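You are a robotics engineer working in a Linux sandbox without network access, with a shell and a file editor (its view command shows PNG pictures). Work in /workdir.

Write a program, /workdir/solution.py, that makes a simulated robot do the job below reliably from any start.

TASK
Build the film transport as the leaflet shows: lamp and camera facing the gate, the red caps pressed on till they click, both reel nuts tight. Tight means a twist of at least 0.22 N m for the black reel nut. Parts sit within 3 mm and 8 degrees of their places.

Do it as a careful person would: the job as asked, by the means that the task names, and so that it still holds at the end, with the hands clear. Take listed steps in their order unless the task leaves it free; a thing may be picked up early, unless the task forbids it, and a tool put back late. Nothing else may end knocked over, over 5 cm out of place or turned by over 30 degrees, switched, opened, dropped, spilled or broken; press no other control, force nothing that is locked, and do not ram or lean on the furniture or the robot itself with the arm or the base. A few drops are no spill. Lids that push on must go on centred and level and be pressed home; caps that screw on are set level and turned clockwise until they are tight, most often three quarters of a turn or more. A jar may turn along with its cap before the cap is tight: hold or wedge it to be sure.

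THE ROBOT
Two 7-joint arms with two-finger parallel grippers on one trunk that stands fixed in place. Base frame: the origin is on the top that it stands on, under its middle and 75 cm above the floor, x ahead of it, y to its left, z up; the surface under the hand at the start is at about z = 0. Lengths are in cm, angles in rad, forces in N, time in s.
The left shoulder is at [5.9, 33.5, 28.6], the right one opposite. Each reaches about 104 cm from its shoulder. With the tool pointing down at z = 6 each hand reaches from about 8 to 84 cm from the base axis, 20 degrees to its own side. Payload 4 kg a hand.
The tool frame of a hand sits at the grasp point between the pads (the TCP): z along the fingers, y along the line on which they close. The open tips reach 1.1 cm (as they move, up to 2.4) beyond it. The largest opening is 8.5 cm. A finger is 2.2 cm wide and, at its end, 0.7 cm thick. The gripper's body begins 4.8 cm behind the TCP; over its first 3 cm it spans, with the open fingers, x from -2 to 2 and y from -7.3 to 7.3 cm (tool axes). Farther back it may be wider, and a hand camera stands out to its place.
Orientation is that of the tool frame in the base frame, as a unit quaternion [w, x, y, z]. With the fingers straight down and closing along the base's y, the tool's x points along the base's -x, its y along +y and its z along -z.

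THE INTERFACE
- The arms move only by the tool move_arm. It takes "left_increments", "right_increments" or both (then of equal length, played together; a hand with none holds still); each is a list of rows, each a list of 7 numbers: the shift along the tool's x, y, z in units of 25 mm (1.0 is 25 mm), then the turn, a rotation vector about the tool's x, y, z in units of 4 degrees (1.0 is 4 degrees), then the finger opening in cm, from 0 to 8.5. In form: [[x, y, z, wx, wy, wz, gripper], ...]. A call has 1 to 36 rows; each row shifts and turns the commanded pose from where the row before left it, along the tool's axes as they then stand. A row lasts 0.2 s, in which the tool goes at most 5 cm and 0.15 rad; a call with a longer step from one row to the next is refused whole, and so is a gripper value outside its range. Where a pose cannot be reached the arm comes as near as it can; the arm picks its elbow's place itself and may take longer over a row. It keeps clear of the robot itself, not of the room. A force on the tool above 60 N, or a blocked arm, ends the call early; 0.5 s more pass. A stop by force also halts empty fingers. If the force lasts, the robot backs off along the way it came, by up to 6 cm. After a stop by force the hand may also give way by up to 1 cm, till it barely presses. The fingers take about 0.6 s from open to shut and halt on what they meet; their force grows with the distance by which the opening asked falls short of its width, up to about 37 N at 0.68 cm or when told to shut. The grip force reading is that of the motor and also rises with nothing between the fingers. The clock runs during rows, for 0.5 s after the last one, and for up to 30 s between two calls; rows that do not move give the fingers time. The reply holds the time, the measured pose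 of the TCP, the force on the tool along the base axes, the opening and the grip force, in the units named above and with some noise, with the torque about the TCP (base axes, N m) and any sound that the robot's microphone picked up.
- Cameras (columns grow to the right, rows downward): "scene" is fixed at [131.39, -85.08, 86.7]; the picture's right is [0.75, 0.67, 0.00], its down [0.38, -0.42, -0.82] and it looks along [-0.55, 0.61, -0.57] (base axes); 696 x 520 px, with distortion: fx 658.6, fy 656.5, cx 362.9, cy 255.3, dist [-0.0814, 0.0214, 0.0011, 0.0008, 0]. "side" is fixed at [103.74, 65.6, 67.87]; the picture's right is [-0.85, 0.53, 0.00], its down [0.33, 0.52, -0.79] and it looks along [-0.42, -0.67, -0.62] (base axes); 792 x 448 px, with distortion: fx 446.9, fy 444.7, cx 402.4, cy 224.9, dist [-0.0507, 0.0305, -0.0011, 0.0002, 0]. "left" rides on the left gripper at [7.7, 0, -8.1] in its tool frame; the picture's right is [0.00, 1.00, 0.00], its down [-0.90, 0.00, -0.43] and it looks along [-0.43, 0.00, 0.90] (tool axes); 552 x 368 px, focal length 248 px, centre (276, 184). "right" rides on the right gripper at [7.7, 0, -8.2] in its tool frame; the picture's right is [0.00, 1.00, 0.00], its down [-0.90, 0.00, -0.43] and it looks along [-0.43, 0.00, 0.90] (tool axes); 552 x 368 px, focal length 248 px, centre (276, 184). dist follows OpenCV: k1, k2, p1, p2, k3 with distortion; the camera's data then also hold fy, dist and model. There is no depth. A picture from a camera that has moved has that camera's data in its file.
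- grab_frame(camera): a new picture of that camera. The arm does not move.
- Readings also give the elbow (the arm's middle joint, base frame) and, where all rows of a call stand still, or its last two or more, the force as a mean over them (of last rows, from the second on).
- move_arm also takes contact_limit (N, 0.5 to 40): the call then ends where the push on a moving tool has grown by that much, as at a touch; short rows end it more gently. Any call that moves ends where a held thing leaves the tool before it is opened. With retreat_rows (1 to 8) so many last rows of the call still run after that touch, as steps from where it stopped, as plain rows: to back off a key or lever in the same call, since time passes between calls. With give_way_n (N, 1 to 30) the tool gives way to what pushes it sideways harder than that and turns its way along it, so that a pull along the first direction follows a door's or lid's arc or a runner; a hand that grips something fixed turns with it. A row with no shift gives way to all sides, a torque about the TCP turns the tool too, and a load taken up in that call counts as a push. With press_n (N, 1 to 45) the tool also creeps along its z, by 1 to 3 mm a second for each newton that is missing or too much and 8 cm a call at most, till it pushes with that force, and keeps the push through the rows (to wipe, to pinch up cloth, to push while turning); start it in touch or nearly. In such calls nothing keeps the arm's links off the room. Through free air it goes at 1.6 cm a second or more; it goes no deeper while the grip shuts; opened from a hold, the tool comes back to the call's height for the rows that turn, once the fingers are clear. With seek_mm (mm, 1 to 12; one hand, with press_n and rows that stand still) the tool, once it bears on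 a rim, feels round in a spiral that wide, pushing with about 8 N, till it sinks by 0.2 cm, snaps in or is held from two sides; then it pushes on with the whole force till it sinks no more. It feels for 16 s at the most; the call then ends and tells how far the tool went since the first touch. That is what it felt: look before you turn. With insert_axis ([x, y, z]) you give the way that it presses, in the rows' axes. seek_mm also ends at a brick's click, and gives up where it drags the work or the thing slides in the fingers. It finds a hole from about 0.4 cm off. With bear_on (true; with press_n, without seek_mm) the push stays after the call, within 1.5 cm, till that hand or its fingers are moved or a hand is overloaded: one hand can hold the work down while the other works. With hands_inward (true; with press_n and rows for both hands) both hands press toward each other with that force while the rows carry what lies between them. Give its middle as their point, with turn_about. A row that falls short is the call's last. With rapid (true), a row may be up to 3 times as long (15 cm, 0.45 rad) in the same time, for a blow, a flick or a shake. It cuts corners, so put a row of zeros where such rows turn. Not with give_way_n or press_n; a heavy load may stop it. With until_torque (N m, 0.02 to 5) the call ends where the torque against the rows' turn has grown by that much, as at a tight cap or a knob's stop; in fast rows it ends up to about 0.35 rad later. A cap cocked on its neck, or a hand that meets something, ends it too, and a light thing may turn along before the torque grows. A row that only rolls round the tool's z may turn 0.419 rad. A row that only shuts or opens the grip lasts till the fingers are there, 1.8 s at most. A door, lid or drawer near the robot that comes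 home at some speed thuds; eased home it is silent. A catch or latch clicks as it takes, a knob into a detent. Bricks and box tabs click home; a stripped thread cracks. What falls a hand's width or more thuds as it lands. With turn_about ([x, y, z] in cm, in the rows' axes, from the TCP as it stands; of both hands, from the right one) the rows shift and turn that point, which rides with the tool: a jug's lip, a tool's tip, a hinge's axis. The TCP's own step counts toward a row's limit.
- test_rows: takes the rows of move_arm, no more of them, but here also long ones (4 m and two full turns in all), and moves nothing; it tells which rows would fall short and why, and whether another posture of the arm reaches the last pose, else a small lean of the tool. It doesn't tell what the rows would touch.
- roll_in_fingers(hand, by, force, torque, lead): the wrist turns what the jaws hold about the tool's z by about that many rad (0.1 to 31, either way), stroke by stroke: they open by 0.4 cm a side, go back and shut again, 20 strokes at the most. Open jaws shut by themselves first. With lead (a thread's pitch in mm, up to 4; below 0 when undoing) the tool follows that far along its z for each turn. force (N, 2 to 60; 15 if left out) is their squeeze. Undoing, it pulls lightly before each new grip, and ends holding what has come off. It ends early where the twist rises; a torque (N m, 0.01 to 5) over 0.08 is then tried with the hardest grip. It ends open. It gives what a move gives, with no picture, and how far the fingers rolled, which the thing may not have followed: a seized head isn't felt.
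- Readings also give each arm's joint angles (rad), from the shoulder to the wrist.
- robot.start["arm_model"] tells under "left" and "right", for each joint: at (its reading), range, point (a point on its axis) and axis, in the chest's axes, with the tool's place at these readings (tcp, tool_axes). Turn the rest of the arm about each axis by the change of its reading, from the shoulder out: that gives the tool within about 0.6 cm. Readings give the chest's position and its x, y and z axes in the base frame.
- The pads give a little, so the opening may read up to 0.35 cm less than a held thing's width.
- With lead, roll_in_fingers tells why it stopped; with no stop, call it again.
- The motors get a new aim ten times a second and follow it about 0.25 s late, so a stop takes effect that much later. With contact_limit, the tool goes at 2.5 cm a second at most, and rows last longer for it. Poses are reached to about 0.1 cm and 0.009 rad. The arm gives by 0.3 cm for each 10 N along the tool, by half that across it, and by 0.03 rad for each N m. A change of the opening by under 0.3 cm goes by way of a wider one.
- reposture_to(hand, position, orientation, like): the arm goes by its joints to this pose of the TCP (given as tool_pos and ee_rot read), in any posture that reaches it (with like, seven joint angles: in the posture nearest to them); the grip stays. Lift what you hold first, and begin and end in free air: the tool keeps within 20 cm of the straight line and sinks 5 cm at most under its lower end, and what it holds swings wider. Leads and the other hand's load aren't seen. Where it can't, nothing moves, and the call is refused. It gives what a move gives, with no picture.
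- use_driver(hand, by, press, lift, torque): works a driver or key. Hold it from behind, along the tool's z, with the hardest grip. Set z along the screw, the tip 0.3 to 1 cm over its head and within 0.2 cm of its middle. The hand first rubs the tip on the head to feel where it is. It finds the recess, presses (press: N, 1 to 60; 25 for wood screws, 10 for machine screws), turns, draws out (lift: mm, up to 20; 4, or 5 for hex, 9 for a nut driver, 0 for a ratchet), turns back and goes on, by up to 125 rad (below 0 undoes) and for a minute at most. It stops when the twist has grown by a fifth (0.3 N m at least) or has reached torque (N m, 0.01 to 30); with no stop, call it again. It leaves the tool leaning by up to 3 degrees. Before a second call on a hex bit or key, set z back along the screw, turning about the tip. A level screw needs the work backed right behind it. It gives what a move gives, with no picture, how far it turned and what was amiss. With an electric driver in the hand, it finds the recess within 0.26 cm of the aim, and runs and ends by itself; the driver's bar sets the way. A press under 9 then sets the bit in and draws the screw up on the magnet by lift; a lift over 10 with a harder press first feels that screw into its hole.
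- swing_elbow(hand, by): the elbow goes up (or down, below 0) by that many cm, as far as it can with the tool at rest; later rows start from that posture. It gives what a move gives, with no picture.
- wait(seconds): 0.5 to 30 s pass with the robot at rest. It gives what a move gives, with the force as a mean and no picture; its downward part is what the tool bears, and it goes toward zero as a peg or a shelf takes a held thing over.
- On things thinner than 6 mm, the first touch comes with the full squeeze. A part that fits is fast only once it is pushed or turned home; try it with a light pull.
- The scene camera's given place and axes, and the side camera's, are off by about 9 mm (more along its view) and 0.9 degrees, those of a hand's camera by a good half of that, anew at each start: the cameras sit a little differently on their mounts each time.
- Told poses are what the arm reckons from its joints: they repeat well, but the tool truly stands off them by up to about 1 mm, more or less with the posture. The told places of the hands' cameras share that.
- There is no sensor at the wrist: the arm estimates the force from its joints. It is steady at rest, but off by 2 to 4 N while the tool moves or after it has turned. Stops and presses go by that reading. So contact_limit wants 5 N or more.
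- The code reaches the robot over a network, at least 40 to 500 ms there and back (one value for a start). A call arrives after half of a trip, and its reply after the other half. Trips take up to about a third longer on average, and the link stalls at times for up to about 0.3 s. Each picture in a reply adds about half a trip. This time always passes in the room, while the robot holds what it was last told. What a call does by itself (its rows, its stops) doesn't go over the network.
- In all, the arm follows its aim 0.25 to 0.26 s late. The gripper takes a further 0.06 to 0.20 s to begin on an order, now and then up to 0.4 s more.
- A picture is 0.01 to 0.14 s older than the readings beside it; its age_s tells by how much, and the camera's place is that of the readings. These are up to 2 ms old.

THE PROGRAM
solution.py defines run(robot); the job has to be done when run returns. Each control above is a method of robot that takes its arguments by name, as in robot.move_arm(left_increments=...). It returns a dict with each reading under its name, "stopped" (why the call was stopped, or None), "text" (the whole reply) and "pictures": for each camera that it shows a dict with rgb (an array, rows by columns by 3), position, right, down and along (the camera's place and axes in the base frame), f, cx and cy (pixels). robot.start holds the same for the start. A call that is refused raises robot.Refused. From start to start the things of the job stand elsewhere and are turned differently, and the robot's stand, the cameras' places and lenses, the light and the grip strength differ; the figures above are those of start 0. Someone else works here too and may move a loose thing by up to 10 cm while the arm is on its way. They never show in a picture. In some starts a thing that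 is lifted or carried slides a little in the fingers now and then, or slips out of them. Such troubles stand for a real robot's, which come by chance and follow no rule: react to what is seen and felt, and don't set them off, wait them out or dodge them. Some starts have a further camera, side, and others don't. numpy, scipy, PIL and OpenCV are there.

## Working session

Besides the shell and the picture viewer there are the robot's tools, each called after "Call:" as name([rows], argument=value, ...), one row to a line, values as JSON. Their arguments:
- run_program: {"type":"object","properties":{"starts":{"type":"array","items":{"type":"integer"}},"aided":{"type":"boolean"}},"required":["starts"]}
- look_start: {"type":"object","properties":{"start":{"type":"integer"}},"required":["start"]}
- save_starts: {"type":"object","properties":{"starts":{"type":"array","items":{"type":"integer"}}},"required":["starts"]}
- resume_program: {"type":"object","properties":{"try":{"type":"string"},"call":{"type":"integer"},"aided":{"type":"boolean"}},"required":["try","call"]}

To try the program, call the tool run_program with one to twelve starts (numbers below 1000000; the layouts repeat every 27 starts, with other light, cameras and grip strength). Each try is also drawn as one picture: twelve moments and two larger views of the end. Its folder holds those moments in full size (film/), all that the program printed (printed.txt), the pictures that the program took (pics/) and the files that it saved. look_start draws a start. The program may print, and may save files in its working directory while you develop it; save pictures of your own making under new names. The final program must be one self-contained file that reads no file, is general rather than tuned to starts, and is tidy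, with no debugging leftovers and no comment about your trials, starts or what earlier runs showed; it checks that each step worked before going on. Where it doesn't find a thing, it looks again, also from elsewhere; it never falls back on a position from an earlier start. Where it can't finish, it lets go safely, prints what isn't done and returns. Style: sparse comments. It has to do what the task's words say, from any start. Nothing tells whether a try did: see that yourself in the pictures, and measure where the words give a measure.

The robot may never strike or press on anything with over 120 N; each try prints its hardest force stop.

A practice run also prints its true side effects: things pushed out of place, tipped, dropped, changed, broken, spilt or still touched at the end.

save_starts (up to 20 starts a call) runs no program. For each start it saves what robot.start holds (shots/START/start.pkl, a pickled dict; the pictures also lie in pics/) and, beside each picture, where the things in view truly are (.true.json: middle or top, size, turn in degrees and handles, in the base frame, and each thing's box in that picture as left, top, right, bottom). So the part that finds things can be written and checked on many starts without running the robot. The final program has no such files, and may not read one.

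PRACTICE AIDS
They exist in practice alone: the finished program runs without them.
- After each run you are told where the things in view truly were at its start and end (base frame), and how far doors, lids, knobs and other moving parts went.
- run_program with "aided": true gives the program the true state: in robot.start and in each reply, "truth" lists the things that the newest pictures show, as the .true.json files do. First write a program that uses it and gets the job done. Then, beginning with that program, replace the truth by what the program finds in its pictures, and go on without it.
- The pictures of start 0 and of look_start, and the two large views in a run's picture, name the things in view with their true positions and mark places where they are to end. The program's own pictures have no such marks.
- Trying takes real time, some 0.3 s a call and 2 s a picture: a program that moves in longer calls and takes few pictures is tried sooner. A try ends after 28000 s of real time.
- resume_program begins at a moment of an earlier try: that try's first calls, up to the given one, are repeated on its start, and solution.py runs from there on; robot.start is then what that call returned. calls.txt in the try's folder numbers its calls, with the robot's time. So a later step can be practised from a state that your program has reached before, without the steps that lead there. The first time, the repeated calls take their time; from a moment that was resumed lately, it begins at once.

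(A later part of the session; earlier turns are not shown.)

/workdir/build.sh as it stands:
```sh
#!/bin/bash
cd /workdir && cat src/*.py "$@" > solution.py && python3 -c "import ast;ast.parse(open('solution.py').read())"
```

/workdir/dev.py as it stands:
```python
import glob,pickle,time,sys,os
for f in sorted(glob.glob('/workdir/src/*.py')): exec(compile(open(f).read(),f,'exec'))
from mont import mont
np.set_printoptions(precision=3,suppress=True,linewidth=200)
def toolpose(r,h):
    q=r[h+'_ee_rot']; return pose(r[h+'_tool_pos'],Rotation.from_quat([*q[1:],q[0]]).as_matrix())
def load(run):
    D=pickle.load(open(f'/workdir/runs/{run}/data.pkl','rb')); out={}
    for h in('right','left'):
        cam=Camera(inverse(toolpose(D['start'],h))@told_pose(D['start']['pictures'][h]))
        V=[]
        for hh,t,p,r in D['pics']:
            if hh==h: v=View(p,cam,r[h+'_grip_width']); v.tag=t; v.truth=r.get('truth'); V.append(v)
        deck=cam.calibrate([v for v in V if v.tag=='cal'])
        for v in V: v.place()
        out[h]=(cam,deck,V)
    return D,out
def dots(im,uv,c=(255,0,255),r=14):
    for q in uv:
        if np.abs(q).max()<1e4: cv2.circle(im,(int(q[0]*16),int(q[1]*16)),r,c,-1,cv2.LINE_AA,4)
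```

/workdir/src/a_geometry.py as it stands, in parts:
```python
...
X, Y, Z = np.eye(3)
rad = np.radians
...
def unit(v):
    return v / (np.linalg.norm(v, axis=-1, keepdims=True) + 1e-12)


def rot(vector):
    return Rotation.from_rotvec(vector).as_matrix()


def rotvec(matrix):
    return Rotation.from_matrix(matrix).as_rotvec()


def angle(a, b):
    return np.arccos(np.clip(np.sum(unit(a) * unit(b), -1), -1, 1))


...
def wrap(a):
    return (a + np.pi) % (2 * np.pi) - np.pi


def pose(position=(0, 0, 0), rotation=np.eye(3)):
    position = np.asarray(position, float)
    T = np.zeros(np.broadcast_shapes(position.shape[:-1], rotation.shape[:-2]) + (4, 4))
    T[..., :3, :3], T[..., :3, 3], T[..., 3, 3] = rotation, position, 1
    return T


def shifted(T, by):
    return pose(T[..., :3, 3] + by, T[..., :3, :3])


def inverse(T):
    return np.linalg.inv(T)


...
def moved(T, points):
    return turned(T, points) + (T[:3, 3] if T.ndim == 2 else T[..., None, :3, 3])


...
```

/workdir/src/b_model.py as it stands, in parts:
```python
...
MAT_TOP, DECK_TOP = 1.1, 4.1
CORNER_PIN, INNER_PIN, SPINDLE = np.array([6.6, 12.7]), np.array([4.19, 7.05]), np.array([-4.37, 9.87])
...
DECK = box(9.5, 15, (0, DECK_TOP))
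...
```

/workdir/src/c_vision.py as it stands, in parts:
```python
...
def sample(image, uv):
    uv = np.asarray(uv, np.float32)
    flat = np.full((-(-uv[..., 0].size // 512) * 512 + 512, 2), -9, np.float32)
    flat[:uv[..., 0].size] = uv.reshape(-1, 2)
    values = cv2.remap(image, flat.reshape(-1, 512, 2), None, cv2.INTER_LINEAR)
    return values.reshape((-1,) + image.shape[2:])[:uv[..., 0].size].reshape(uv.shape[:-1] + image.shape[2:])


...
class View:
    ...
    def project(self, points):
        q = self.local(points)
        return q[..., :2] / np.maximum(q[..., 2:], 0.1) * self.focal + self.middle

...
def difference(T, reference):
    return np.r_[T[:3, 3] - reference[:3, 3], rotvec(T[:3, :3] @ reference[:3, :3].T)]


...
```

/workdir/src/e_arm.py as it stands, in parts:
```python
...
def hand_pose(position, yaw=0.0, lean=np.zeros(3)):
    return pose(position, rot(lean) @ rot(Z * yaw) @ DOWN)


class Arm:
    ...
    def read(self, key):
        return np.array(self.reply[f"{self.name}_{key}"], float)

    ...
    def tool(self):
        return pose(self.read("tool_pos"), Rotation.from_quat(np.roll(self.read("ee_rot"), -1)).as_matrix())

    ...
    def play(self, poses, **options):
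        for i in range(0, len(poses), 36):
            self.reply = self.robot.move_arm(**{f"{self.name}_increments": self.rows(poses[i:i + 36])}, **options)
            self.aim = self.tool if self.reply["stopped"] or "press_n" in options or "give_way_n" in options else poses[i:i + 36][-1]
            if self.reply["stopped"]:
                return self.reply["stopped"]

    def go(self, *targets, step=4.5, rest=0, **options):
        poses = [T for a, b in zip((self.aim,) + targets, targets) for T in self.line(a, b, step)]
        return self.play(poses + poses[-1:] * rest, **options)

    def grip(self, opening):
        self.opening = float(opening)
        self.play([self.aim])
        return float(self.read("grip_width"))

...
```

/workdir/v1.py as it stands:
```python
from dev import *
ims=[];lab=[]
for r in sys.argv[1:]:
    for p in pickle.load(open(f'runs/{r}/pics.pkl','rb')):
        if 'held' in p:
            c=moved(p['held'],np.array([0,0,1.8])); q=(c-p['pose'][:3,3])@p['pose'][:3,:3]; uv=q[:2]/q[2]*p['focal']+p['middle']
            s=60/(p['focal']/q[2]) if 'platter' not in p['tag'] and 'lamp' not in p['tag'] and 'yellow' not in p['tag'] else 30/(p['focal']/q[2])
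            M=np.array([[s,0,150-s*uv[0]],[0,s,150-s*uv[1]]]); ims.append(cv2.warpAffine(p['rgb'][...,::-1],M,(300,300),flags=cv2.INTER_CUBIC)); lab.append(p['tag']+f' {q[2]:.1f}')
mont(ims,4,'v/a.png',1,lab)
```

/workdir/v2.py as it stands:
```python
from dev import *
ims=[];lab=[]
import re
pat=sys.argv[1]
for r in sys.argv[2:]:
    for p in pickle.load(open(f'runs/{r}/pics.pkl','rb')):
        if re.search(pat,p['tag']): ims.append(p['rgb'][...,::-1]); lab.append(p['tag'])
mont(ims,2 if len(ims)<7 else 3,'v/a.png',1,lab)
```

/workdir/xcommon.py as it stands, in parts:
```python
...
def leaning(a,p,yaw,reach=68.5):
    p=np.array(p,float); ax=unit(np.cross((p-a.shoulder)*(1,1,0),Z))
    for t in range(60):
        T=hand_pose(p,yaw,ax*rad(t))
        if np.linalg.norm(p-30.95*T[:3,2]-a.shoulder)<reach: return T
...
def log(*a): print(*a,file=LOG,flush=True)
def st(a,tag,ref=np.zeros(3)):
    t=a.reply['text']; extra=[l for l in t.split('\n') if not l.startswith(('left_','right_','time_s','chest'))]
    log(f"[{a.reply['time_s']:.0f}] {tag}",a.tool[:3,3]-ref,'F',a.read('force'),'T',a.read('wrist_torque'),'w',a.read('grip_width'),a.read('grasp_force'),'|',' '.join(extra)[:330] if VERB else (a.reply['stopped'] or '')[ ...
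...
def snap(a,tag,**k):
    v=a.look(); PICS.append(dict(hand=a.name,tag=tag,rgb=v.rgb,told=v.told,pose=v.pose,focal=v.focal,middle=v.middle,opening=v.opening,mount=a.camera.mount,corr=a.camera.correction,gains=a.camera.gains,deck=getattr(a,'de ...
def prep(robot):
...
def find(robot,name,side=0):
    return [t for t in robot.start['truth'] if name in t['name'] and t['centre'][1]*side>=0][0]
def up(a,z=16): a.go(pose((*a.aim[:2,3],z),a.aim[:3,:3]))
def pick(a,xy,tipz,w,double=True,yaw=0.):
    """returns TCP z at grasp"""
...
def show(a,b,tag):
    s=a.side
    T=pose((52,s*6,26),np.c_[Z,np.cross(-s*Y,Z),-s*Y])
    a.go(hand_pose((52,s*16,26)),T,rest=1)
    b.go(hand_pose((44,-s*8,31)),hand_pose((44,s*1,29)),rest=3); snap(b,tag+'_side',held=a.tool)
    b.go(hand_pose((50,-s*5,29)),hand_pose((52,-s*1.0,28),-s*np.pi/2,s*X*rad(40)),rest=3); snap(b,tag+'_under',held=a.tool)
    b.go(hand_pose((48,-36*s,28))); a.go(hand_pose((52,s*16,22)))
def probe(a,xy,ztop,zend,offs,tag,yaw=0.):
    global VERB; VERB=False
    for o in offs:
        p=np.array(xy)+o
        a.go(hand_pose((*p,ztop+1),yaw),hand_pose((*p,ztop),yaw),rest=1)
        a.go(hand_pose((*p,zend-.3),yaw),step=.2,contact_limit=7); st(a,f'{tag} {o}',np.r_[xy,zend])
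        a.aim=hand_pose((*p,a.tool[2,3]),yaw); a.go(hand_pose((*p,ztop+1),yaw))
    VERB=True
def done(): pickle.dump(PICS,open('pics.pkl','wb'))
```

```bash
cd /workdir && python3 - <<'E'
s=open('src/e_arm.py').read()
s=s.replace("""        return self.play(poses + poses[-1:] * rest, **options)
""","""        stopped = self.play(poses + poses[-1:] * rest, **options)
        if rest and not stopped and not options:
            error = difference(self.tool, self.aim)
            if np.linalg.norm(error[:3]) > 0.17 or np.linalg.norm(error[3:]) > 0.015:
                print("resync", error)
                self.aim = self.tool
                return self.go(shifted(targets[-1], 0.4 * Z), targets[-1])
        return stopped
""")
open('src/e_arm.py','w').write(s)
s=open('xcommon.py').read()
s=s.replace("def up(a,z=16): a.go(pose((*a.aim[:2,3],z),a.aim[:3,:3]))","def up(a,z=16): a.go(pose((*a.aim[:2,3],z),a.aim[:3,:3]),rest=2)")
s=s.replace("('left_','right_','time_s','chest')","('left_','right_','time_s','chest','left joints','right joints')")
open('xcommon.py','w').write(s)
E
cat > e5.py <<'E'
def run(robot):
    try: main(robot)
    finally: done()
def main(robot):
    L,R=prep(robot); k=int(os.getcwd().split('start')[-1])//27
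    O=[(0,0),(.1,0),(-.1,0),(0,.1),(0,-.1),(.2,0),(-.2,0),(0,.2),(0,-.2),(.3,0),(0,.3)]
    def put(a,xy,top,seat,w,name,yaw=0.):
        a.go(hand_pose((*xy,16),yaw),hand_pose((*xy,top+.4),yaw),rest=1)
        a.go(hand_pose((*xy,seat-.4),yaw),step=.3,contact_limit=7); st(a,name+' down',np.r_[xy,seat])
        if a.tool[2,3]>seat+.25: a.play([a.aim]*3,press_n=10,seek_mm=4); st(a,'seek',np.r_[xy,seat])
        a.grip(w+1.5); up(a)
    def ring(a,name,w,at,seat,top,tipup=.15):
        t=find(robot,name,a.side); foot=t['foot_top_z'][0]
        d=pick(a,t['centre'][:2],foot+tipup,w,False)-foot
        xy=moved(a.deck,np.r_[at*(1,a.side),0])[:2]; put(a,xy,top+d,seat+d,w,name)
    def capxy(a,g):
        a.go(hand_pose((g[0]-7.7,g[1],16)),hand_pose((g[0]-7.7,g[1],9)),rest=3); v=snap(a,'cap_top')
        G=np.stack(np.meshgrid(np.arange(-2.5,2.5,.03)+g[0],np.arange(-2.5,2.5,.03)+g[1],[2.4]),-1).reshape(-1,3); c=sample(v.rgb,v.project(G)).astype(float)
        m=c[:,0]>1.5*c[:,1]; log('cap',G[m].mean(0),np.sqrt(m.sum()*.0009/np.pi)); return G[m].mean(0)[:2]
    if k==0:
        a=R
        for i,(g,at) in enumerate((((58.7,-23.9),INNER_PIN),((63.1,-20.2),CORNER_PIN))):
            if i==0:
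                t=find(robot,'sprocket'); T=leaning(a,[*t['centre'][:2],3],-0.5); T=shifted(T,np.array([*t['centre'][:2],2.3])-moved(T,Z*1.7))
                a.opening=5; a.go(shifted(T,12*Z),T,rest=1); a.grip(0); st(a,'sprocket'); up(a)
                xy=moved(a.deck,np.r_[at*(1,-1),0])[:2]; U=shifted(T,np.r_[xy-t['centre'][:2],4.0]); a.go(shifted(U,8*Z),shifted(U,(.15,.1,3.3)),rest=1)
                a.go(shifted(U,(.15,.1,-.4)),step=.3,contact_limit=7); st(a,'down',U[:3,3]); log('lean',np.degrees(angle(U[:3,2],-Z)))
                a.play([a.aim]*3,press_n=10,seek_mm=4,insert_axis=(-Z@a.aim[:3,:3]).tolist()); st(a,'seek',U[:3,3]); a.grip(4.5); up(a)
            a.opening=8.5; c=capxy(a,g); d=pick(a,c,1.1+.3,1.8,False)-1.1; snap(a,'cap_inhand')
            if i==0: show(a,L,'cap')
            xy=moved(a.deck,np.r_[at*(1,-1),0])[:2]; seat=DECK_TOP+3.05+d; ref=np.r_[xy,seat]
            a.go(hand_pose((*xy,16))); probe(a,xy,seat+1.3,seat,O if i==0 else O[:1],'cap')
            a.go(hand_pose((*(xy+(.2,.1)),seat+1.2)),rest=1)
            a.play([a.aim]*3,press_n=10 if i==0 else 30,seek_mm=4); st(a,'seek',ref)
            for f in(15,20,25,30,40) if i==0 else(): a.play([a.aim]*5,press_n=f); st(a,f'press {f}',ref)
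            snap(a,'cap_pressed'); a.grip(3.5); up(a); snap(a,'cap_after'); a.grip(0)
            ref=np.r_[xy,DECK_TOP+2.42]; a.go(hand_pose(ref+5.6*Z),rest=1)
            for f in (7,35): a.go(hand_pose(ref+2*Z),step=.15,contact_limit=f); st(a,'poke',ref)
            up(a); log([x for x in a.reply if x[:4] not in('left','righ')])
    if k==1:
        a=L
        ring(a,'platter',2.5,SPINDLE,5.0,8.5,.6); ring(a,'yellow',5,SPINDLE,5.3,8.5)
        t=find(robot,'nut',1); d=pick(a,t['centre'][:2],.3,3.6,False); xy=moved(a.deck,np.r_[SPINDLE,0])[:2]; ref=np.r_[xy,6.9+d]
        a.go(hand_pose((*xy,16))); probe(a,xy,8.8+d,6.9+d,O,'nut')
        a.go(hand_pose((*(xy+(.2,.1)),8.8+d)),rest=1); a.play([a.aim]*3,press_n=8,seek_mm=4); st(a,'seek',ref); snap(a,'nut_roll')
        for by,tq in((3,.05),(3,.05),(12,.05),(12,.3),(12,.3),(3,.5)):
            a.reply=robot.roll_in_fingers(hand='left',by=by,force=30,torque=tq,lead=2); st(a,f'roll {by} {tq}',ref); v=robot.grab_frame(camera='left'); log([(t['centre'],t['yaw'],t['tilt']) for t in v['truth'] if t['centre'][2]>5])
        a.aim=a.tool; a.grip(0); st(a,'regrip',ref); T=a.aim
        for tq in(.3,.5,.8,1.2):
            a.play([a.aim@pose(rotation=rot(Z*.03*i)) for i in range(1,25)],until_torque=tq); st(a,f'twist {tq} {rotvec((inverse(T)@a.tool)[:3,:3])[2]:.2f}',ref);v=robot.grab_frame(camera='left'); log([(t['centre'],t['yaw'],t['tilt']) for t in v['truth'] if t['centre'][2]>5])
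        a.grip(5); up(a); snap(a,'nut_after')
    if k==2:
        a=R; t=find(robot,'gate'); c=np.array(t['centre']); yaw=wrap(rad(t['yaw'])+np.pi)
        T=leaning(a,c,yaw,70); T=hand_pose(c,yaw,-(rot(Z*yaw)@Y)*rad(10)); T=shifted(T,c+1.3*Z-moved(T,Z*1.2))
        a.opening=5; a.go(shifted(T,12*Z),T,rest=1); a.grip(0); st(a,'gate'); up(a); snap(a,'gate_inhand'); show(a,L,'gate')
        G=inverse(pose(c,rot(Z*yaw)))@T; U=a.deck@pose((2.78,0,3.1+2.3),rot(Z*np.pi/2))@G
        a.go(shifted(U,8*Z),shifted(U,1.5*Z),rest=2); snap(a,'gate_hover'); a.go(shifted(U,-.4*Z),step=.3,contact_limit=7); st(a,'down',U[:3,3])
        if a.tool[2,3]>U[2,3]+.25: a.play([a.aim]*3,press_n=10,seek_mm=4,insert_axis=(-Z@a.aim[:3,:3]).tolist()); st(a,'seek',U[:3,3])
        a.grip(4); up(a); snap(a,'gate_after'); a.go(hand_pose((48,-36,24)))
        a=L; t=find(robot,'plate'); t=find(robot,'pressure'); c=np.array(t['centre'])
        P=pose(c,rot(Z*rad(167))@rot(X*rad(80))); log('plate z',P[:3,2])
        z=unit(np.array([0,-np.sin(rad(40)),-np.cos(rad(40))])); G=pose((0,0,0),np.c_[np.cross(X,z),X,z])
        if (P@G)[2,0]<0: G=G@pose(rotation=rot(Z*np.pi))
        G=shifted(G,np.array([0,.45,1.5])-z*2.2); T=P@G; log('pads low',moved(T,np.array([[1.1,0,2.43],[-1.1,0,2.43]])))
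        a.opening=4.5; a.go(shifted(T,12*Z),shifted(T,1*Z),rest=2); snap(a,'plate_hover'); a.go(T,contact_limit=7,step=.3); a.grip(0); st(a,'plate'); up(a); snap(a,'plate_inhand')
        U=a.deck@pose((2.78,0,7.7-.68),rot(Z*0-Z*np.pi/2))@G
        if U[0,2]<0: U=a.deck@pose((2.78,0,7.7-.68),rot(Z*np.pi/2))@G
        a.go(shifted(U,10*Z),shifted(U,3.5*Z),rest=3); st(a,'hover',U[:3,3]); snap(a,'plate_hover'); robot.grab_frame(camera='scene')
        a.go(shifted(U,-.4*Z),step=.3,contact_limit=6); st(a,'down',U[:3,3]); snap(a,'plate_down')
        if a.tool[2,3]>U[2,3]+.4: a.play([a.aim]*3,press_n=8,seek_mm=4,insert_axis=(-Z@a.aim[:3,:3]).tolist()); st(a,'seek',U[:3,3]); snap(a,'plate_seek')
        a.grip(4); up(a); snap(a,'plate_after')
E
./build.sh xcommon.py e5.py
```

```text
(no output)
```

Call:
run_program(starts=[2,29,56], aided=true)

```text
start 2: the program ran to its end; ended at 225 s after 126 calls; force stops 0; side effects: none; picture: runs/009_start2/film.png
truly, at the start (base frame, cm): reel platter middle [46.5, -24.8, 2.0], turned 90.0 degrees; yellow film core middle [58.1, 31.3, 1.9], turned 67.0 degrees; brass spacer middle [46.2, 23.0, 1.6], turned -132.0 degrees; white guide roller middle [66.0, -33.4, 1.0], turned -82.0 degrees; reel platter middle [41.5, 33.6, 2.0], turned -136.0 degrees; blue film core middle [36.9, -26.7, 1.9], turned 32.0 degrees; brass spacer middle [76.5, -2.3, 0.5], turned -147.0 degrees; white guide roller middle [62.1, 40.9, 1.0], turned -176.0 degrees; green cleaning roller middle [56.8, 22.2, 2.1], turned -143.0 degrees; film sprocket middle [70.7, -5.6, 2.1], turned 80.0 degrees; film gate middle [74.7, -22.4, 3.4], turned -166.0 degrees; pressure plate middle [63.2, 24.6, 1.6], turned 167.0 degrees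; lamp house middle [55.2, -34.3, 2.3], turned 10.0 degrees; scanner camera middle [72.6, 35.3, 3.5], turned -107.0 degrees; black reel nut middle [71.5, -37.7, 0.7], turned -68.0 degrees; black reel nut middle [55.7, 40.8, 0.7], turned 83.0 degrees
truly, at the end (base frame, cm): reel platter middle [46.5, -24.8, 2.0], turned 90.0 degrees; yellow film core middle [58.1, 31.3, 1.9], turned 67.0 degrees; brass spacer middle [46.2, 23.0, 1.6], turned -132.0 degrees; white guide roller middle [66.0, -33.4, 1.0], turned -82.0 degrees; reel platter middle [41.5, 33.6, 2.0], turned -136.0 degrees; blue film core middle [36.9, -26.7, 1.9], turned 32.0 degrees; brass spacer middle [76.5, -2.3, 0.5], turned -147.0 degrees; white guide roller middle [62.1, 40.9, 1.0], turned -176.0 degrees; green cleaning roller middle [56.8, 22.2, 2.1], turned -143.0 degrees; film sprocket middle [61.2, -5.0, 6.1], turned 78.0 degrees; film gate middle [74.7, -22.4, 3.4], turned -166.0 degrees; pressure plate middle [63.2, 24.6, 1.6], turned 167.0 degrees; lamp house middle [55.2, -34.3, 2.3], turned 10.0 degrees; scanner camera middle [72.6, 35.3, 3.5], turned -107.0 degrees; black reel nut middle [71.5, -37.7, 0.7], turned -68.0 degrees; black reel nut middle [55.7, 40.8, 0.7], turned 83.0 degrees
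resync [ 0.04  0.06  0.2  -0.   -0.    0.  ]
resync [ 0.04  0.02 -0.36  0.   -0.    0.  ]
resync [ 0.02 -0.06 -0.42 -0.    0.    0.  ]
resync [-0.01  0.06 -0.31  0.   -0.    0.  ]
resync [-0.04 -0.03 -0.38 -0.    0.    0.  ]
resync [-0.04 -0.01 -2.59  0.    0.01  0.  ]
resync [-0.04 -0.01 -0.17 -0.    0.    0.  ]
resync [ 0.04 -0.01 -0.25 -0.   -0.    0.  ]

start 29: the program ran to its end; ended at 442 s after 110 calls; force stops 0; side effects: none; picture: runs/009_start29/film.png
truly, at the start (base frame, cm): reel platter middle [46.5, -24.8, 2.0], turned 90.0 degrees; yellow film core middle [58.1, 31.3, 1.9], turned 67.0 degrees; brass spacer middle [46.2, 23.0, 1.6], turned -132.0 degrees; white guide roller middle [66.0, -33.4, 1.0], turned -82.0 degrees; reel platter middle [41.5, 33.6, 2.0], turned -136.0 degrees; blue film core middle [36.9, -26.7, 1.9], turned 32.0 degrees; brass spacer middle [76.5, -2.3, 0.5], turned -147.0 degrees; white guide roller middle [62.1, 40.9, 1.0], turned -176.0 degrees; green cleaning roller middle [56.8, 22.2, 2.1], turned -143.0 degrees; film sprocket middle [70.7, -5.6, 2.1], turned 80.0 degrees; film gate middle [74.7, -22.4, 3.4], turned -166.0 degrees; pressure plate middle [63.2, 24.6, 1.6], turned 167.0 degrees; lamp house middle [55.2, -34.3, 2.3], turned 10.0 degrees; scanner camera middle [72.6, 35.3, 3.5], turned -107.0 degrees; black reel nut middle [71.5, -37.7, 0.7], turned -68.0 degrees; black reel nut middle [55.7, 40.8, 0.7], turned 83.0 degrees
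truly, at the end (base frame, cm): reel platter middle [46.5, -24.8, 2.0], turned 90.0 degrees; yellow film core middle [52.7, 27.1, 1.9], turned 106.0 degrees; brass spacer middle [46.2, 23.0, 1.6], turned -132.0 degrees; white guide roller middle [66.0, -33.4, 1.0], turned -82.0 degrees; reel platter middle [52.3, 11.7, 5.9], turned -135.0 degrees; blue film core middle [36.9, -26.7, 1.9], turned 32.0 degrees; brass spacer middle [76.5, -2.3, 0.5], turned -147.0 degrees; white guide roller middle [62.1, 40.9, 1.0], turned -176.0 degrees; green cleaning roller middle [56.8, 22.2, 2.1], turned -143.0 degrees; film sprocket middle [70.7, -5.6, 2.1], turned 80.0 degrees; film gate middle [74.7, -22.4, 3.4], turned -166.0 degrees; pressure plate middle [63.2, 24.6, 1.6], turned 167.0 degrees; lamp house middle [55.2, -34.3, 2.3], turned 10.0 degrees; scanner camera middle [72.6, 35.3, 3.5], turned -107.0 degrees; black reel nut middle [71.5, -37.7, 0.7], turned -68.0 degrees; black reel nut middle [52.3, 11.7, 7.6], turned -33.0 degrees
resync [-0.23 -0.04 -0.39  0.    0.02  0.  ]
resync [-0.23 -0.03 -0.57 -0.    0.01  0.  ]
resync [-0.59  1.14 -0.84  0.02  0.    0.62]

start 56: the program ran to its end; ended at 129 s after 55 calls; force stops 0; side effects: none; picture: runs/009_start56/film.png
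truly, at the start (base frame, cm): reel platter middle [46.5, -24.8, 2.0], turned 90.0 degrees; yellow film core middle [58.1, 31.3, 1.9], turned 67.0 degrees; brass spacer middle [46.2, 23.0, 1.6], turned -132.0 degrees; white guide roller middle [66.0, -33.4, 1.0], turned -82.0 degrees; reel platter middle [41.5, 33.6, 2.0], turned -136.0 degrees; blue film core middle [36.9, -26.7, 1.9], turned 32.0 degrees; brass spacer middle [76.5, -2.3, 0.5], turned -147.0 degrees; white guide roller middle [62.1, 40.9, 1.0], turned -176.0 degrees; green cleaning roller middle [56.8, 22.2, 2.1], turned -143.0 degrees; film sprocket middle [70.7, -5.6, 2.1], turned 80.0 degrees; film gate middle [74.7, -22.4, 3.4], turned -166.0 degrees; pressure plate middle [63.2, 24.6, 1.6], turned 167.0 degrees; lamp house middle [55.2, -34.3, 2.3], turned 10.0 degrees; scanner camera middle [72.6, 35.3, 3.5], turned -107.0 degrees; black reel nut middle [71.5, -37.7, 0.7], turned -68.0 degrees; black reel nut middle [55.7, 40.8, 0.7], turned 83.0 degrees
truly, at the end (base frame, cm): reel platter middle [46.5, -24.8, 2.0], turned 90.0 degrees; yellow film core middle [58.1, 31.3, 1.9], turned 67.0 degrees; brass spacer middle [46.2, 23.0, 1.6], turned -132.0 degrees; white guide roller middle [66.0, -33.4, 1.0], turned -82.0 degrees; reel platter middle [41.5, 33.6, 2.0], turned -136.0 degrees; blue film core middle [36.9, -26.7, 1.9], turned 32.0 degrees; brass spacer middle [76.5, -2.3, 0.5], turned -147.0 degrees; white guide roller middle [62.1, 40.9, 1.0], turned -176.0 degrees; green cleaning roller middle [56.8, 22.2, 2.1], turned -143.0 degrees; film sprocket middle [70.7, -5.6, 2.1], turned 80.0 degrees; film gate middle [59.8, 2.0, 5.4], turned -91.0 degrees; pressure plate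 middle [59.8, 1.9, 7.2], turned 89.0 degrees; lamp house middle [55.2, -34.3, 2.3], turned 10.0 degrees; scanner camera middle [72.6, 35.3, 3.5], turned -107.0 degrees; black reel nut middle [71.5, -37.7, 0.7], turned -68.0 degrees; black reel nut middle [55.7, 40.8, 0.7], turned 83.0 degrees
resync [ 0.09  0.03  0.18 -0.   -0.    0.  ]
```

```bash
cd /workdir; for s in 2 29 56; do echo == $s; cut -c1-420 runs/009_start$s/out.txt | sed 's/ \+/ /g; s/; the commanded pose.*tool got//; s/; the commanded pose is now the measured one//' ; done
```

```text
== 2
left [56.87 1.93 0. ] [0. 0. 0.15] [-0.77 -0.08 -0.92]
right [57.05 2.11 0. ] [0. 0. 0.1] [-0.43 -0.14 0. ]
[61] sprocket [70.53 -5.56 4.17] F [-0.5 -1.8 0.4] T [ 0.49 -0.27 0.36] w 2.84 37.4 | 
[67] down [0.15 0.08 2.91] F [-0.8 0.6 1.6] T [-0.21 -0.06 0. ] w 2.84 38.1 | stopped in row 4 (right hand): the force on the tool changed by as much as was asked
lean 5.0000000013097905
[75] seek [-0.04 -0.06 0.15] F [2.2 1.1 2.7] T [-0.13 0.12 0.02] w 2.84 37.9 | the right tool went since the first touch: [-0.13, -0.09, -2.03] stopped in row 3 (right hand): it sank and bears again, or is held from two sides
cap [ 58.9 -23.13 2.4 ] 0.8975403389006744
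[86] grip [ 58.92 -23.13 3.83] F [0.5 0.9 2.3] T [-0.13 0.05 -0.04] w 1.76 38.0 | 
[113] cap (0, 0) [0.06 0.02 0.05] F [-1.7 -0.1 4.4] T [-0.02 -0.1 0.02] w 1.76 38.0 | 
[119] cap (0.1, 0) [ 0.09 -0.01 0.07] F [ 0. -1. 1.5] T [ 0.23 0.23 -0.05] w 1.76 37.3 | stopped in row 9 (right h
[123] cap (-0.1, 0) [-0.02 -0.03 0.02] F [0.5 0.1 4.9] T [ 0.13 -0.05 -0.07] w 1.76 37.4 | 
[128] cap (0, 0.1) [0.04 0.05 0.02] F [ 0.4 -2.6 4.1] T [-0.15 0.22 -0.07] w 1.76 37.3 | 
[133] cap (0, -0.1) [-0.02 -0.05 0.05] F [1.5 1.9 5.9] T [-0.26 0.17 -0.06] w 1.76 38.1 | 
[139] cap (0.2, 0) [0.23 0.03 0.67] F [-0.9 -0.7 1.4] T [-0.06 -0.22 0.01] w 1.76 37.3 | stopped in row 8 (right h
[143] cap (-0.2, 0) [-0.18 -0.03 0.66] F [ 0. -0.4 1.2] T [-0.09 0.02 -0.03] w 1.76 37.4 | stopped in row 8 (right h
[147] cap (0, 0.2) [0.08 0.22 0.67] F [ 0.9 -0.6 -0.1] T [0.07 0.31 0.12] w 1.76 38.1 | stopped in row 9 (right h
[151] cap (0, -0.2) [-0.03 -0.21 0.68] F [-0.9 1.4 0.9] T [-0.24 -0.06 -0.01] w 1.76 37.3 | stopped in row 7 (right h
[155] cap (0.3, 0) [ 0.37 -0.02 0.67] F [-0.2 -1. 0.7] T [-0.02 -0.04 0.01] w 1.76 37.6 | stopped in row 7 (right h
[159] cap (0, 0.3) [0.04 0.3 0.64] F [-1.1 0.3 1.3] T [-0.16 -0.08 0.01] w 1.76 37.5 | stopped in row 8 (right h
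[165] seek [ 0.03 -0.03 -0.07] F [-0.2 -0.2 2.1] T [ 0.01 -0.14 0.05] w 1.76 37.5 | the right tool went since the first touch: [-0.24, -0.17, -0.72] heard: snap stopped in row 3 (right hand): it sank and bears again, or is held from two sides
[166] press 15 [ 0.03 -0.03 -0.06] F [-6.2 -3.1 15.2] T [-0.06 -0.16 -0.02] w 1.72 37.7 | 
[168] press 20 [ 0.03 -0.03 -0.07] F [-8. -3.8 19.7] T [-0.13 -0.14 -0.01] w 1.72 38.0 | 
[169] press 25 [ 0.03 -0.03 -0.07] F [-10.3 -5. 26.3] T [-0.18 -0.01 -0.06] w 1.72 38.0 | 
[171] press 30 [ 0.05 -0.02 -0.1 ] F [-11.2 -6.8 29.8] T [-0.11 0.15 -0.04] w 1.72 37.5 | 
[172] press 40 [ 0.13 -0.03 -0.36] F [-12.7 -8.4 39.2] T [-0.29 0.13 0.12] w 1.76 38.2 | 
[184] poke [0.02 0.04 4.46] F [-0.9 -0.1 0.7] T [ 0.03 -0.07 0.16] w 0.0 27.7 | stopped in row 13 (right hand): the force on the tool changed by as much as was asked
[188] poke [-0.02 0.07 4.46] F [-1.4 -1.6 2.3] T [ 0.02 -0.04 -0.01] w 0.0 27.6 | stopped in row 17 (right hand): the force on the tool changed by as much as was asked
['stopped', 'text', 'time_s', 'chest position', 'chest axes', 'truth', 'pictures']
cap [ 63.29 -19.51 2.4 ] 0.8989755113639226
[198] grip [ 63.35 -19.5 3.85] F [ 0.7 -1. 0.3] T [ 0.09 0.1 -0.04] w 1.84 37.9 | 
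[204] cap (0, 0) [ 0.05 0.06 -0. ] F [-2.8 -0.5 5.4] T [ 0.17 -0.35 -0.05] w 1.84 38.0 | 
[212] seek [ 0.08 0.03 -0.14] F [-1.1 -0.7 1.1] T [ 0.12 -0.26 -0.05] w 1.8 37.4 | the right tool went since the first touch: [-0.23, -0.07, -0.77] heard: snap stopped in row 3 (right hand): it sank and bears again, or is held from two sides
[220] poke [-0.02 -0. 4.46] F [0.7 0.2 0.1] T [ 0.07 0.14 -0.06] w 0.0 27.9 | stopped in row 13 (right hand): the force on the tool changed by as much as was asked
[224] poke [-0.06 0.04 4.46] F [-1.7 -0.4 2.1] T [-0.13 -0.08 0.09] w 0.0 27.8 | stopped in row 17 (right hand): the force on the tool changed by as much as was asked
['stopped', 'text', 'time_s', 'chest position', 'chest axes', 'truth', 'pictures']
== 29
left [57.13 1.87 0. ] [ 0. 0. -0.03] [-0.07 0.51 -0.2 ]
right [57.04 2.01 0. ] [ 0. 0. -0.17] [-0.18 0.21 -0.99]
[70] grip [41.51 33.61 4.2 ] F [ 0.4 -0.2 -1.2] T [-0.15 -0.03 0.18] w 2.35 34.3 | 
[78] platter down [-0.01 0.02 0.1 ] F [-0.6 -1.4 1.2] T [-0.06 0.21 0.02] w 2.35 34.4 | stopped in row 15 (left hand): the force on the tool changed by as much as was asked
[88] grip [58.19 31.27 3.5 ] F [-0.4 -0.1 1.6] T [-0.07 -0.09 -0.01] w 0.0 24.2 | 
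[94] yellow down [ 0.08 -0.04 3.21] F [-1.1 1.6 -0.1] T [-0.04 -0.13 0.04] w 0.0 23.7 | stopped in row 4 (left hand): the force on the tool changed by as much as was asked
[111] seek [-0.17 -0.35 3.22] F [1.9 1.9 5.1] T [-0.02 -0.28 0.05] w 0.0 23.6 | the left tool went since the first touch: [-0.22, -0.32, 0.0]
[123] grip [55.7 40.82 2.71] F [ 0. 0.3 -0.2] T [ 0.18 -0.07 -0.11] w 3.55 33.9 | 
[130] nut (0, 0) [-0.06 0.04 0.81] F [0.3 1.6 0.5] T [-0.13 0.26 0.02] w 3.55 33.4 | stopped in row 7 (left ha
[135] nut (0.1, 0) [ 0.11 -0.02 1.61] F [-0.6 -0.1 1. ] T [-0.11 -0.02 -0.18] w 3.55 34.0 | stopped in row 5 (left ha
[139] nut (-0.1, 0) [-0.13 -0.03 1.62] F [-1. -0.7 1.4] T [ 0.12 -0.12 -0.05] w 3.55 33.6 | stopped in row 5 (left ha
[143] nut (0, 0.1) [-0.01 0.09 1.62] F [-1. 0. 0.9] T [ 0.01 -0.23 -0.07] w 3.55 33.4 | stopped in row 5 (left ha
[147] nut (0, -0.1) [-0.03 -0.09 1.62] F [-0.6 2.2 0.6] T [-0.26 -0.15 0.03] w 3.55 33.8 | stopped in row 5 (left ha
[151] nut (0.2, 0) [ 0.17 -0.04 1.61] F [ 0.3 -0.4 0.4] T [0.08 0.18 0.03] w 3.55 33.6 | stopped in row 6 (left ha
[155] nut (-0.2, 0) [-0.25 -0.03 1.62] F [-0.8 -0.7 0.8] T [ 0.32 -0.2 -0.04] w 3.55 34.2 | stopped in row 5 (left ha
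[159] nut (0, 0.2) [-0.02 0.21 1.61] F [ 0.4 -0.5 -0.1] T [0.06 0.07 0. ] w 3.55 33.8 | stopped in row 5 (left ha
[164] nut (0, -0.2) [-0.04 -0.2 1.6 ] F [-0.8 1.1 -0.5] T [-0.02 -0.19 0.11] w 3.55 33.7 | stopped in row 5 (left ha
[168] nut (0.3, 0) [ 0.24 -0.04 1.59] F [-0.6 0.4 1.5] T [ 0.05 -0.07 0.11] w 3.55 33.4 | stopped in row 5 (left ha
[172] nut (0, 0.3) [-0.05 0.28 1.61] F [-0.8 0.9 0.8] T [-0.05 -0.11 0.03] w 3.55 33.8 | stopped in row 6 (left ha
[184] seek [-0.44 -0.07 0.83] F [-0.3 -0.8 1. ] T [0.16 0.08 0.14] w 3.55 33.7 | the left tool went since the first touch: [-0.63, -0.18, -0.77] stopped in row 3 (left hand): it sank and bears again, or is held from two sides
[195] roll 3 0.05 [-0.44 -0.1 0.75] F [-0.5 0.9 1.3] T [-0.05 0.22 -0.04] w 5.33 0.0 | fingers rolled: 3.002 strokes: 2
[([52.3, 11.6, 5.9], -135.0, 0), ([52.3, 11.7, 8.3], -92.0, 0)]
[223] roll 3 0.05 [-0.46 -0.12 0.64] F [-1.2 0.2 2.6] T [ 0.04 0.12 -0.05] w 5.23 0.0 | fingers rolled: 3.002 strokes: 3
[([52.3, 11.6, 5.9], -135.0, 0), ([52.3, 11.7, 8.2], 96.0, 0)]
[288] roll 12 0.05 [-0.42 -0.13 0.49] F [-0.7 0.5 0.7] T [-0.07 -0.02 -0.14] w 5.28 0.0 | fingers rolled: 12.008 strokes: 5
[([52.3, 11.6, 5.9], -135.0, 0), ([52.3, 11.7, 8.0], 124.0, 0)]
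[350] roll 12 0.3 [-0.41 -0.11 0.23] F [-0.8 0.1 1.5] T [-0.15 0.01 -0.05] w 5.21 0.0 | fingers rolled: 12.008 strokes: 6
[([52.3, 11.6, 5.9], -135.0, 0), ([52.3, 11.7, 7.7], 156.0, 0)]
[407] roll 12 0.3 [-0.42 -0.1 0.1 ] F [ 1.2 1.2 -0.3] T [-0.23 0.22 0.08] w 5.21 0.0 | fingers rolled: 9.215 strokes: 6 stopped: the twist at the wrist rose to the torque asked for
[([52.3, 11.7, 5.9], -135.0, 0), ([52.3, 11.7, 7.6], -21.0, 0)]
[418] roll 3 0.5 [-0.37 -0.13 0.16] F [-2. 1. 2.5] T [-0.2 -0.02 -0.07] w 5.28 0.0 | fingers rolled: 3.002 strokes: 2
[([52.3, 11.7, 5.9], -135.0, 0), ([52.3, 11.7, 7.6], -32.0, 0)]
[420] regrip [-0.37 -0.14 0.17] F [-1.9 0.7 1.7] T [-0.21 -0.04 -0.03] w 3.55 33.7 | 
[422] twist 0.3 0.01 [-0.37 -0.13 0.16] F [2.2 1. 0.7] T [-0.09 0.18 -0.03] w 3.6 33.6 | stopped in row 2 (left hand): the torque grew by the amount asked
[([52.3, 11.7, 5.9], -135.0, 0), ([52.3, 11.7, 7.6], -32.0, 0)]
[423] twist 0.5 0.01 [-0.36 -0.13 0.16] F [ 0.4 -0.2 1. ] T [-0.12 -0.09 0.02] w 3.6 33.9 | stopped in row 3 (left hand): the torque grew by the amount asked
[([52.3, 11.7, 5.9], -135.0, 0), ([52.3, 11.7, 7.6], -32.0, 0)]
[431] twist 0.8 0.72 [-0.38 -0.12 0.18] F [-0.3 0.9 1.3] T [0.02 0. 0.26] w 3.55 33.7 | 
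[([52.3, 11.7, 5.9], -135.0, 0), ([52.3, 11.7, 7.6], -33.0, 0)]
[437] twist 1.2 0.84 [-0.49 0.21 0.11] F [ 14.8 -21.1 7.8] T [-0.52 -0.49 -0.34] w 3.53 31.9 | 
[([52.3, 11.7, 5.9], -135.0, 0), ([52.3, 11.7, 7.6], -33.0, 0)]
== 56
left [57.03 1.9 0. ] [0. 0. 0.05] [-0.1 0.07 0.17]
right [56.97 2.06 0. ] [0. 0. 0.08] [-0.23 0.44 0.15]
[66] gate [ 74.52 -22.42 5.95] F [ 2.7 -4. 7.6] T [ 0.29 0.47 -0.28] w 2.2 37.4 | 
[98] down [0.03 0.07 0.09] F [-1.1 0. 1.1] T [ 0.02 -0.13 -0.03] w 2.2 36.7 | stopped in row 7 (right hand): the force on the tool changed by as much as was asked
plate z [0.22 0.96 0.17]
pads low [[63.29 25. 2.83]
 [63.67 26.64 1.42]]
[113] plate [63.92 27.34 4.12] F [ 0.7 -0.9 0.9] T [0.11 0.03 0.03] w 2.4 37.0 | 
[121] hover [-0.08 0.04 3.41] F [-1.4 -3. 0.5] T [ 0.05 -0.09 0.51] w 2.4 37.1 | 
[125] down [-0.07 0.03 0.24] F [1.9 0.7 0.4] T [0.01 0.28 0.07] w 2.4 36.3 | stopped in row 14 (left hand): the force on the tool changed by as much as was asked
```

```bash
cd /workdir
python3 v1.py 009_start2 009_start56 && cp v/a.png v/b.png && python3 v2.py 'plate_hover|plate_after|cap_after|gate_hover' 009_start2 009_start56 && python3 -c "
import cv2,numpy as np
a=cv2.imread('v/a.png');b=cv2.resize(cv2.imread('v/b.png'),(1104,276));cv2.imwrite('v/a.png',np.vstack([b,a]))"
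```

```text
(no output)
```

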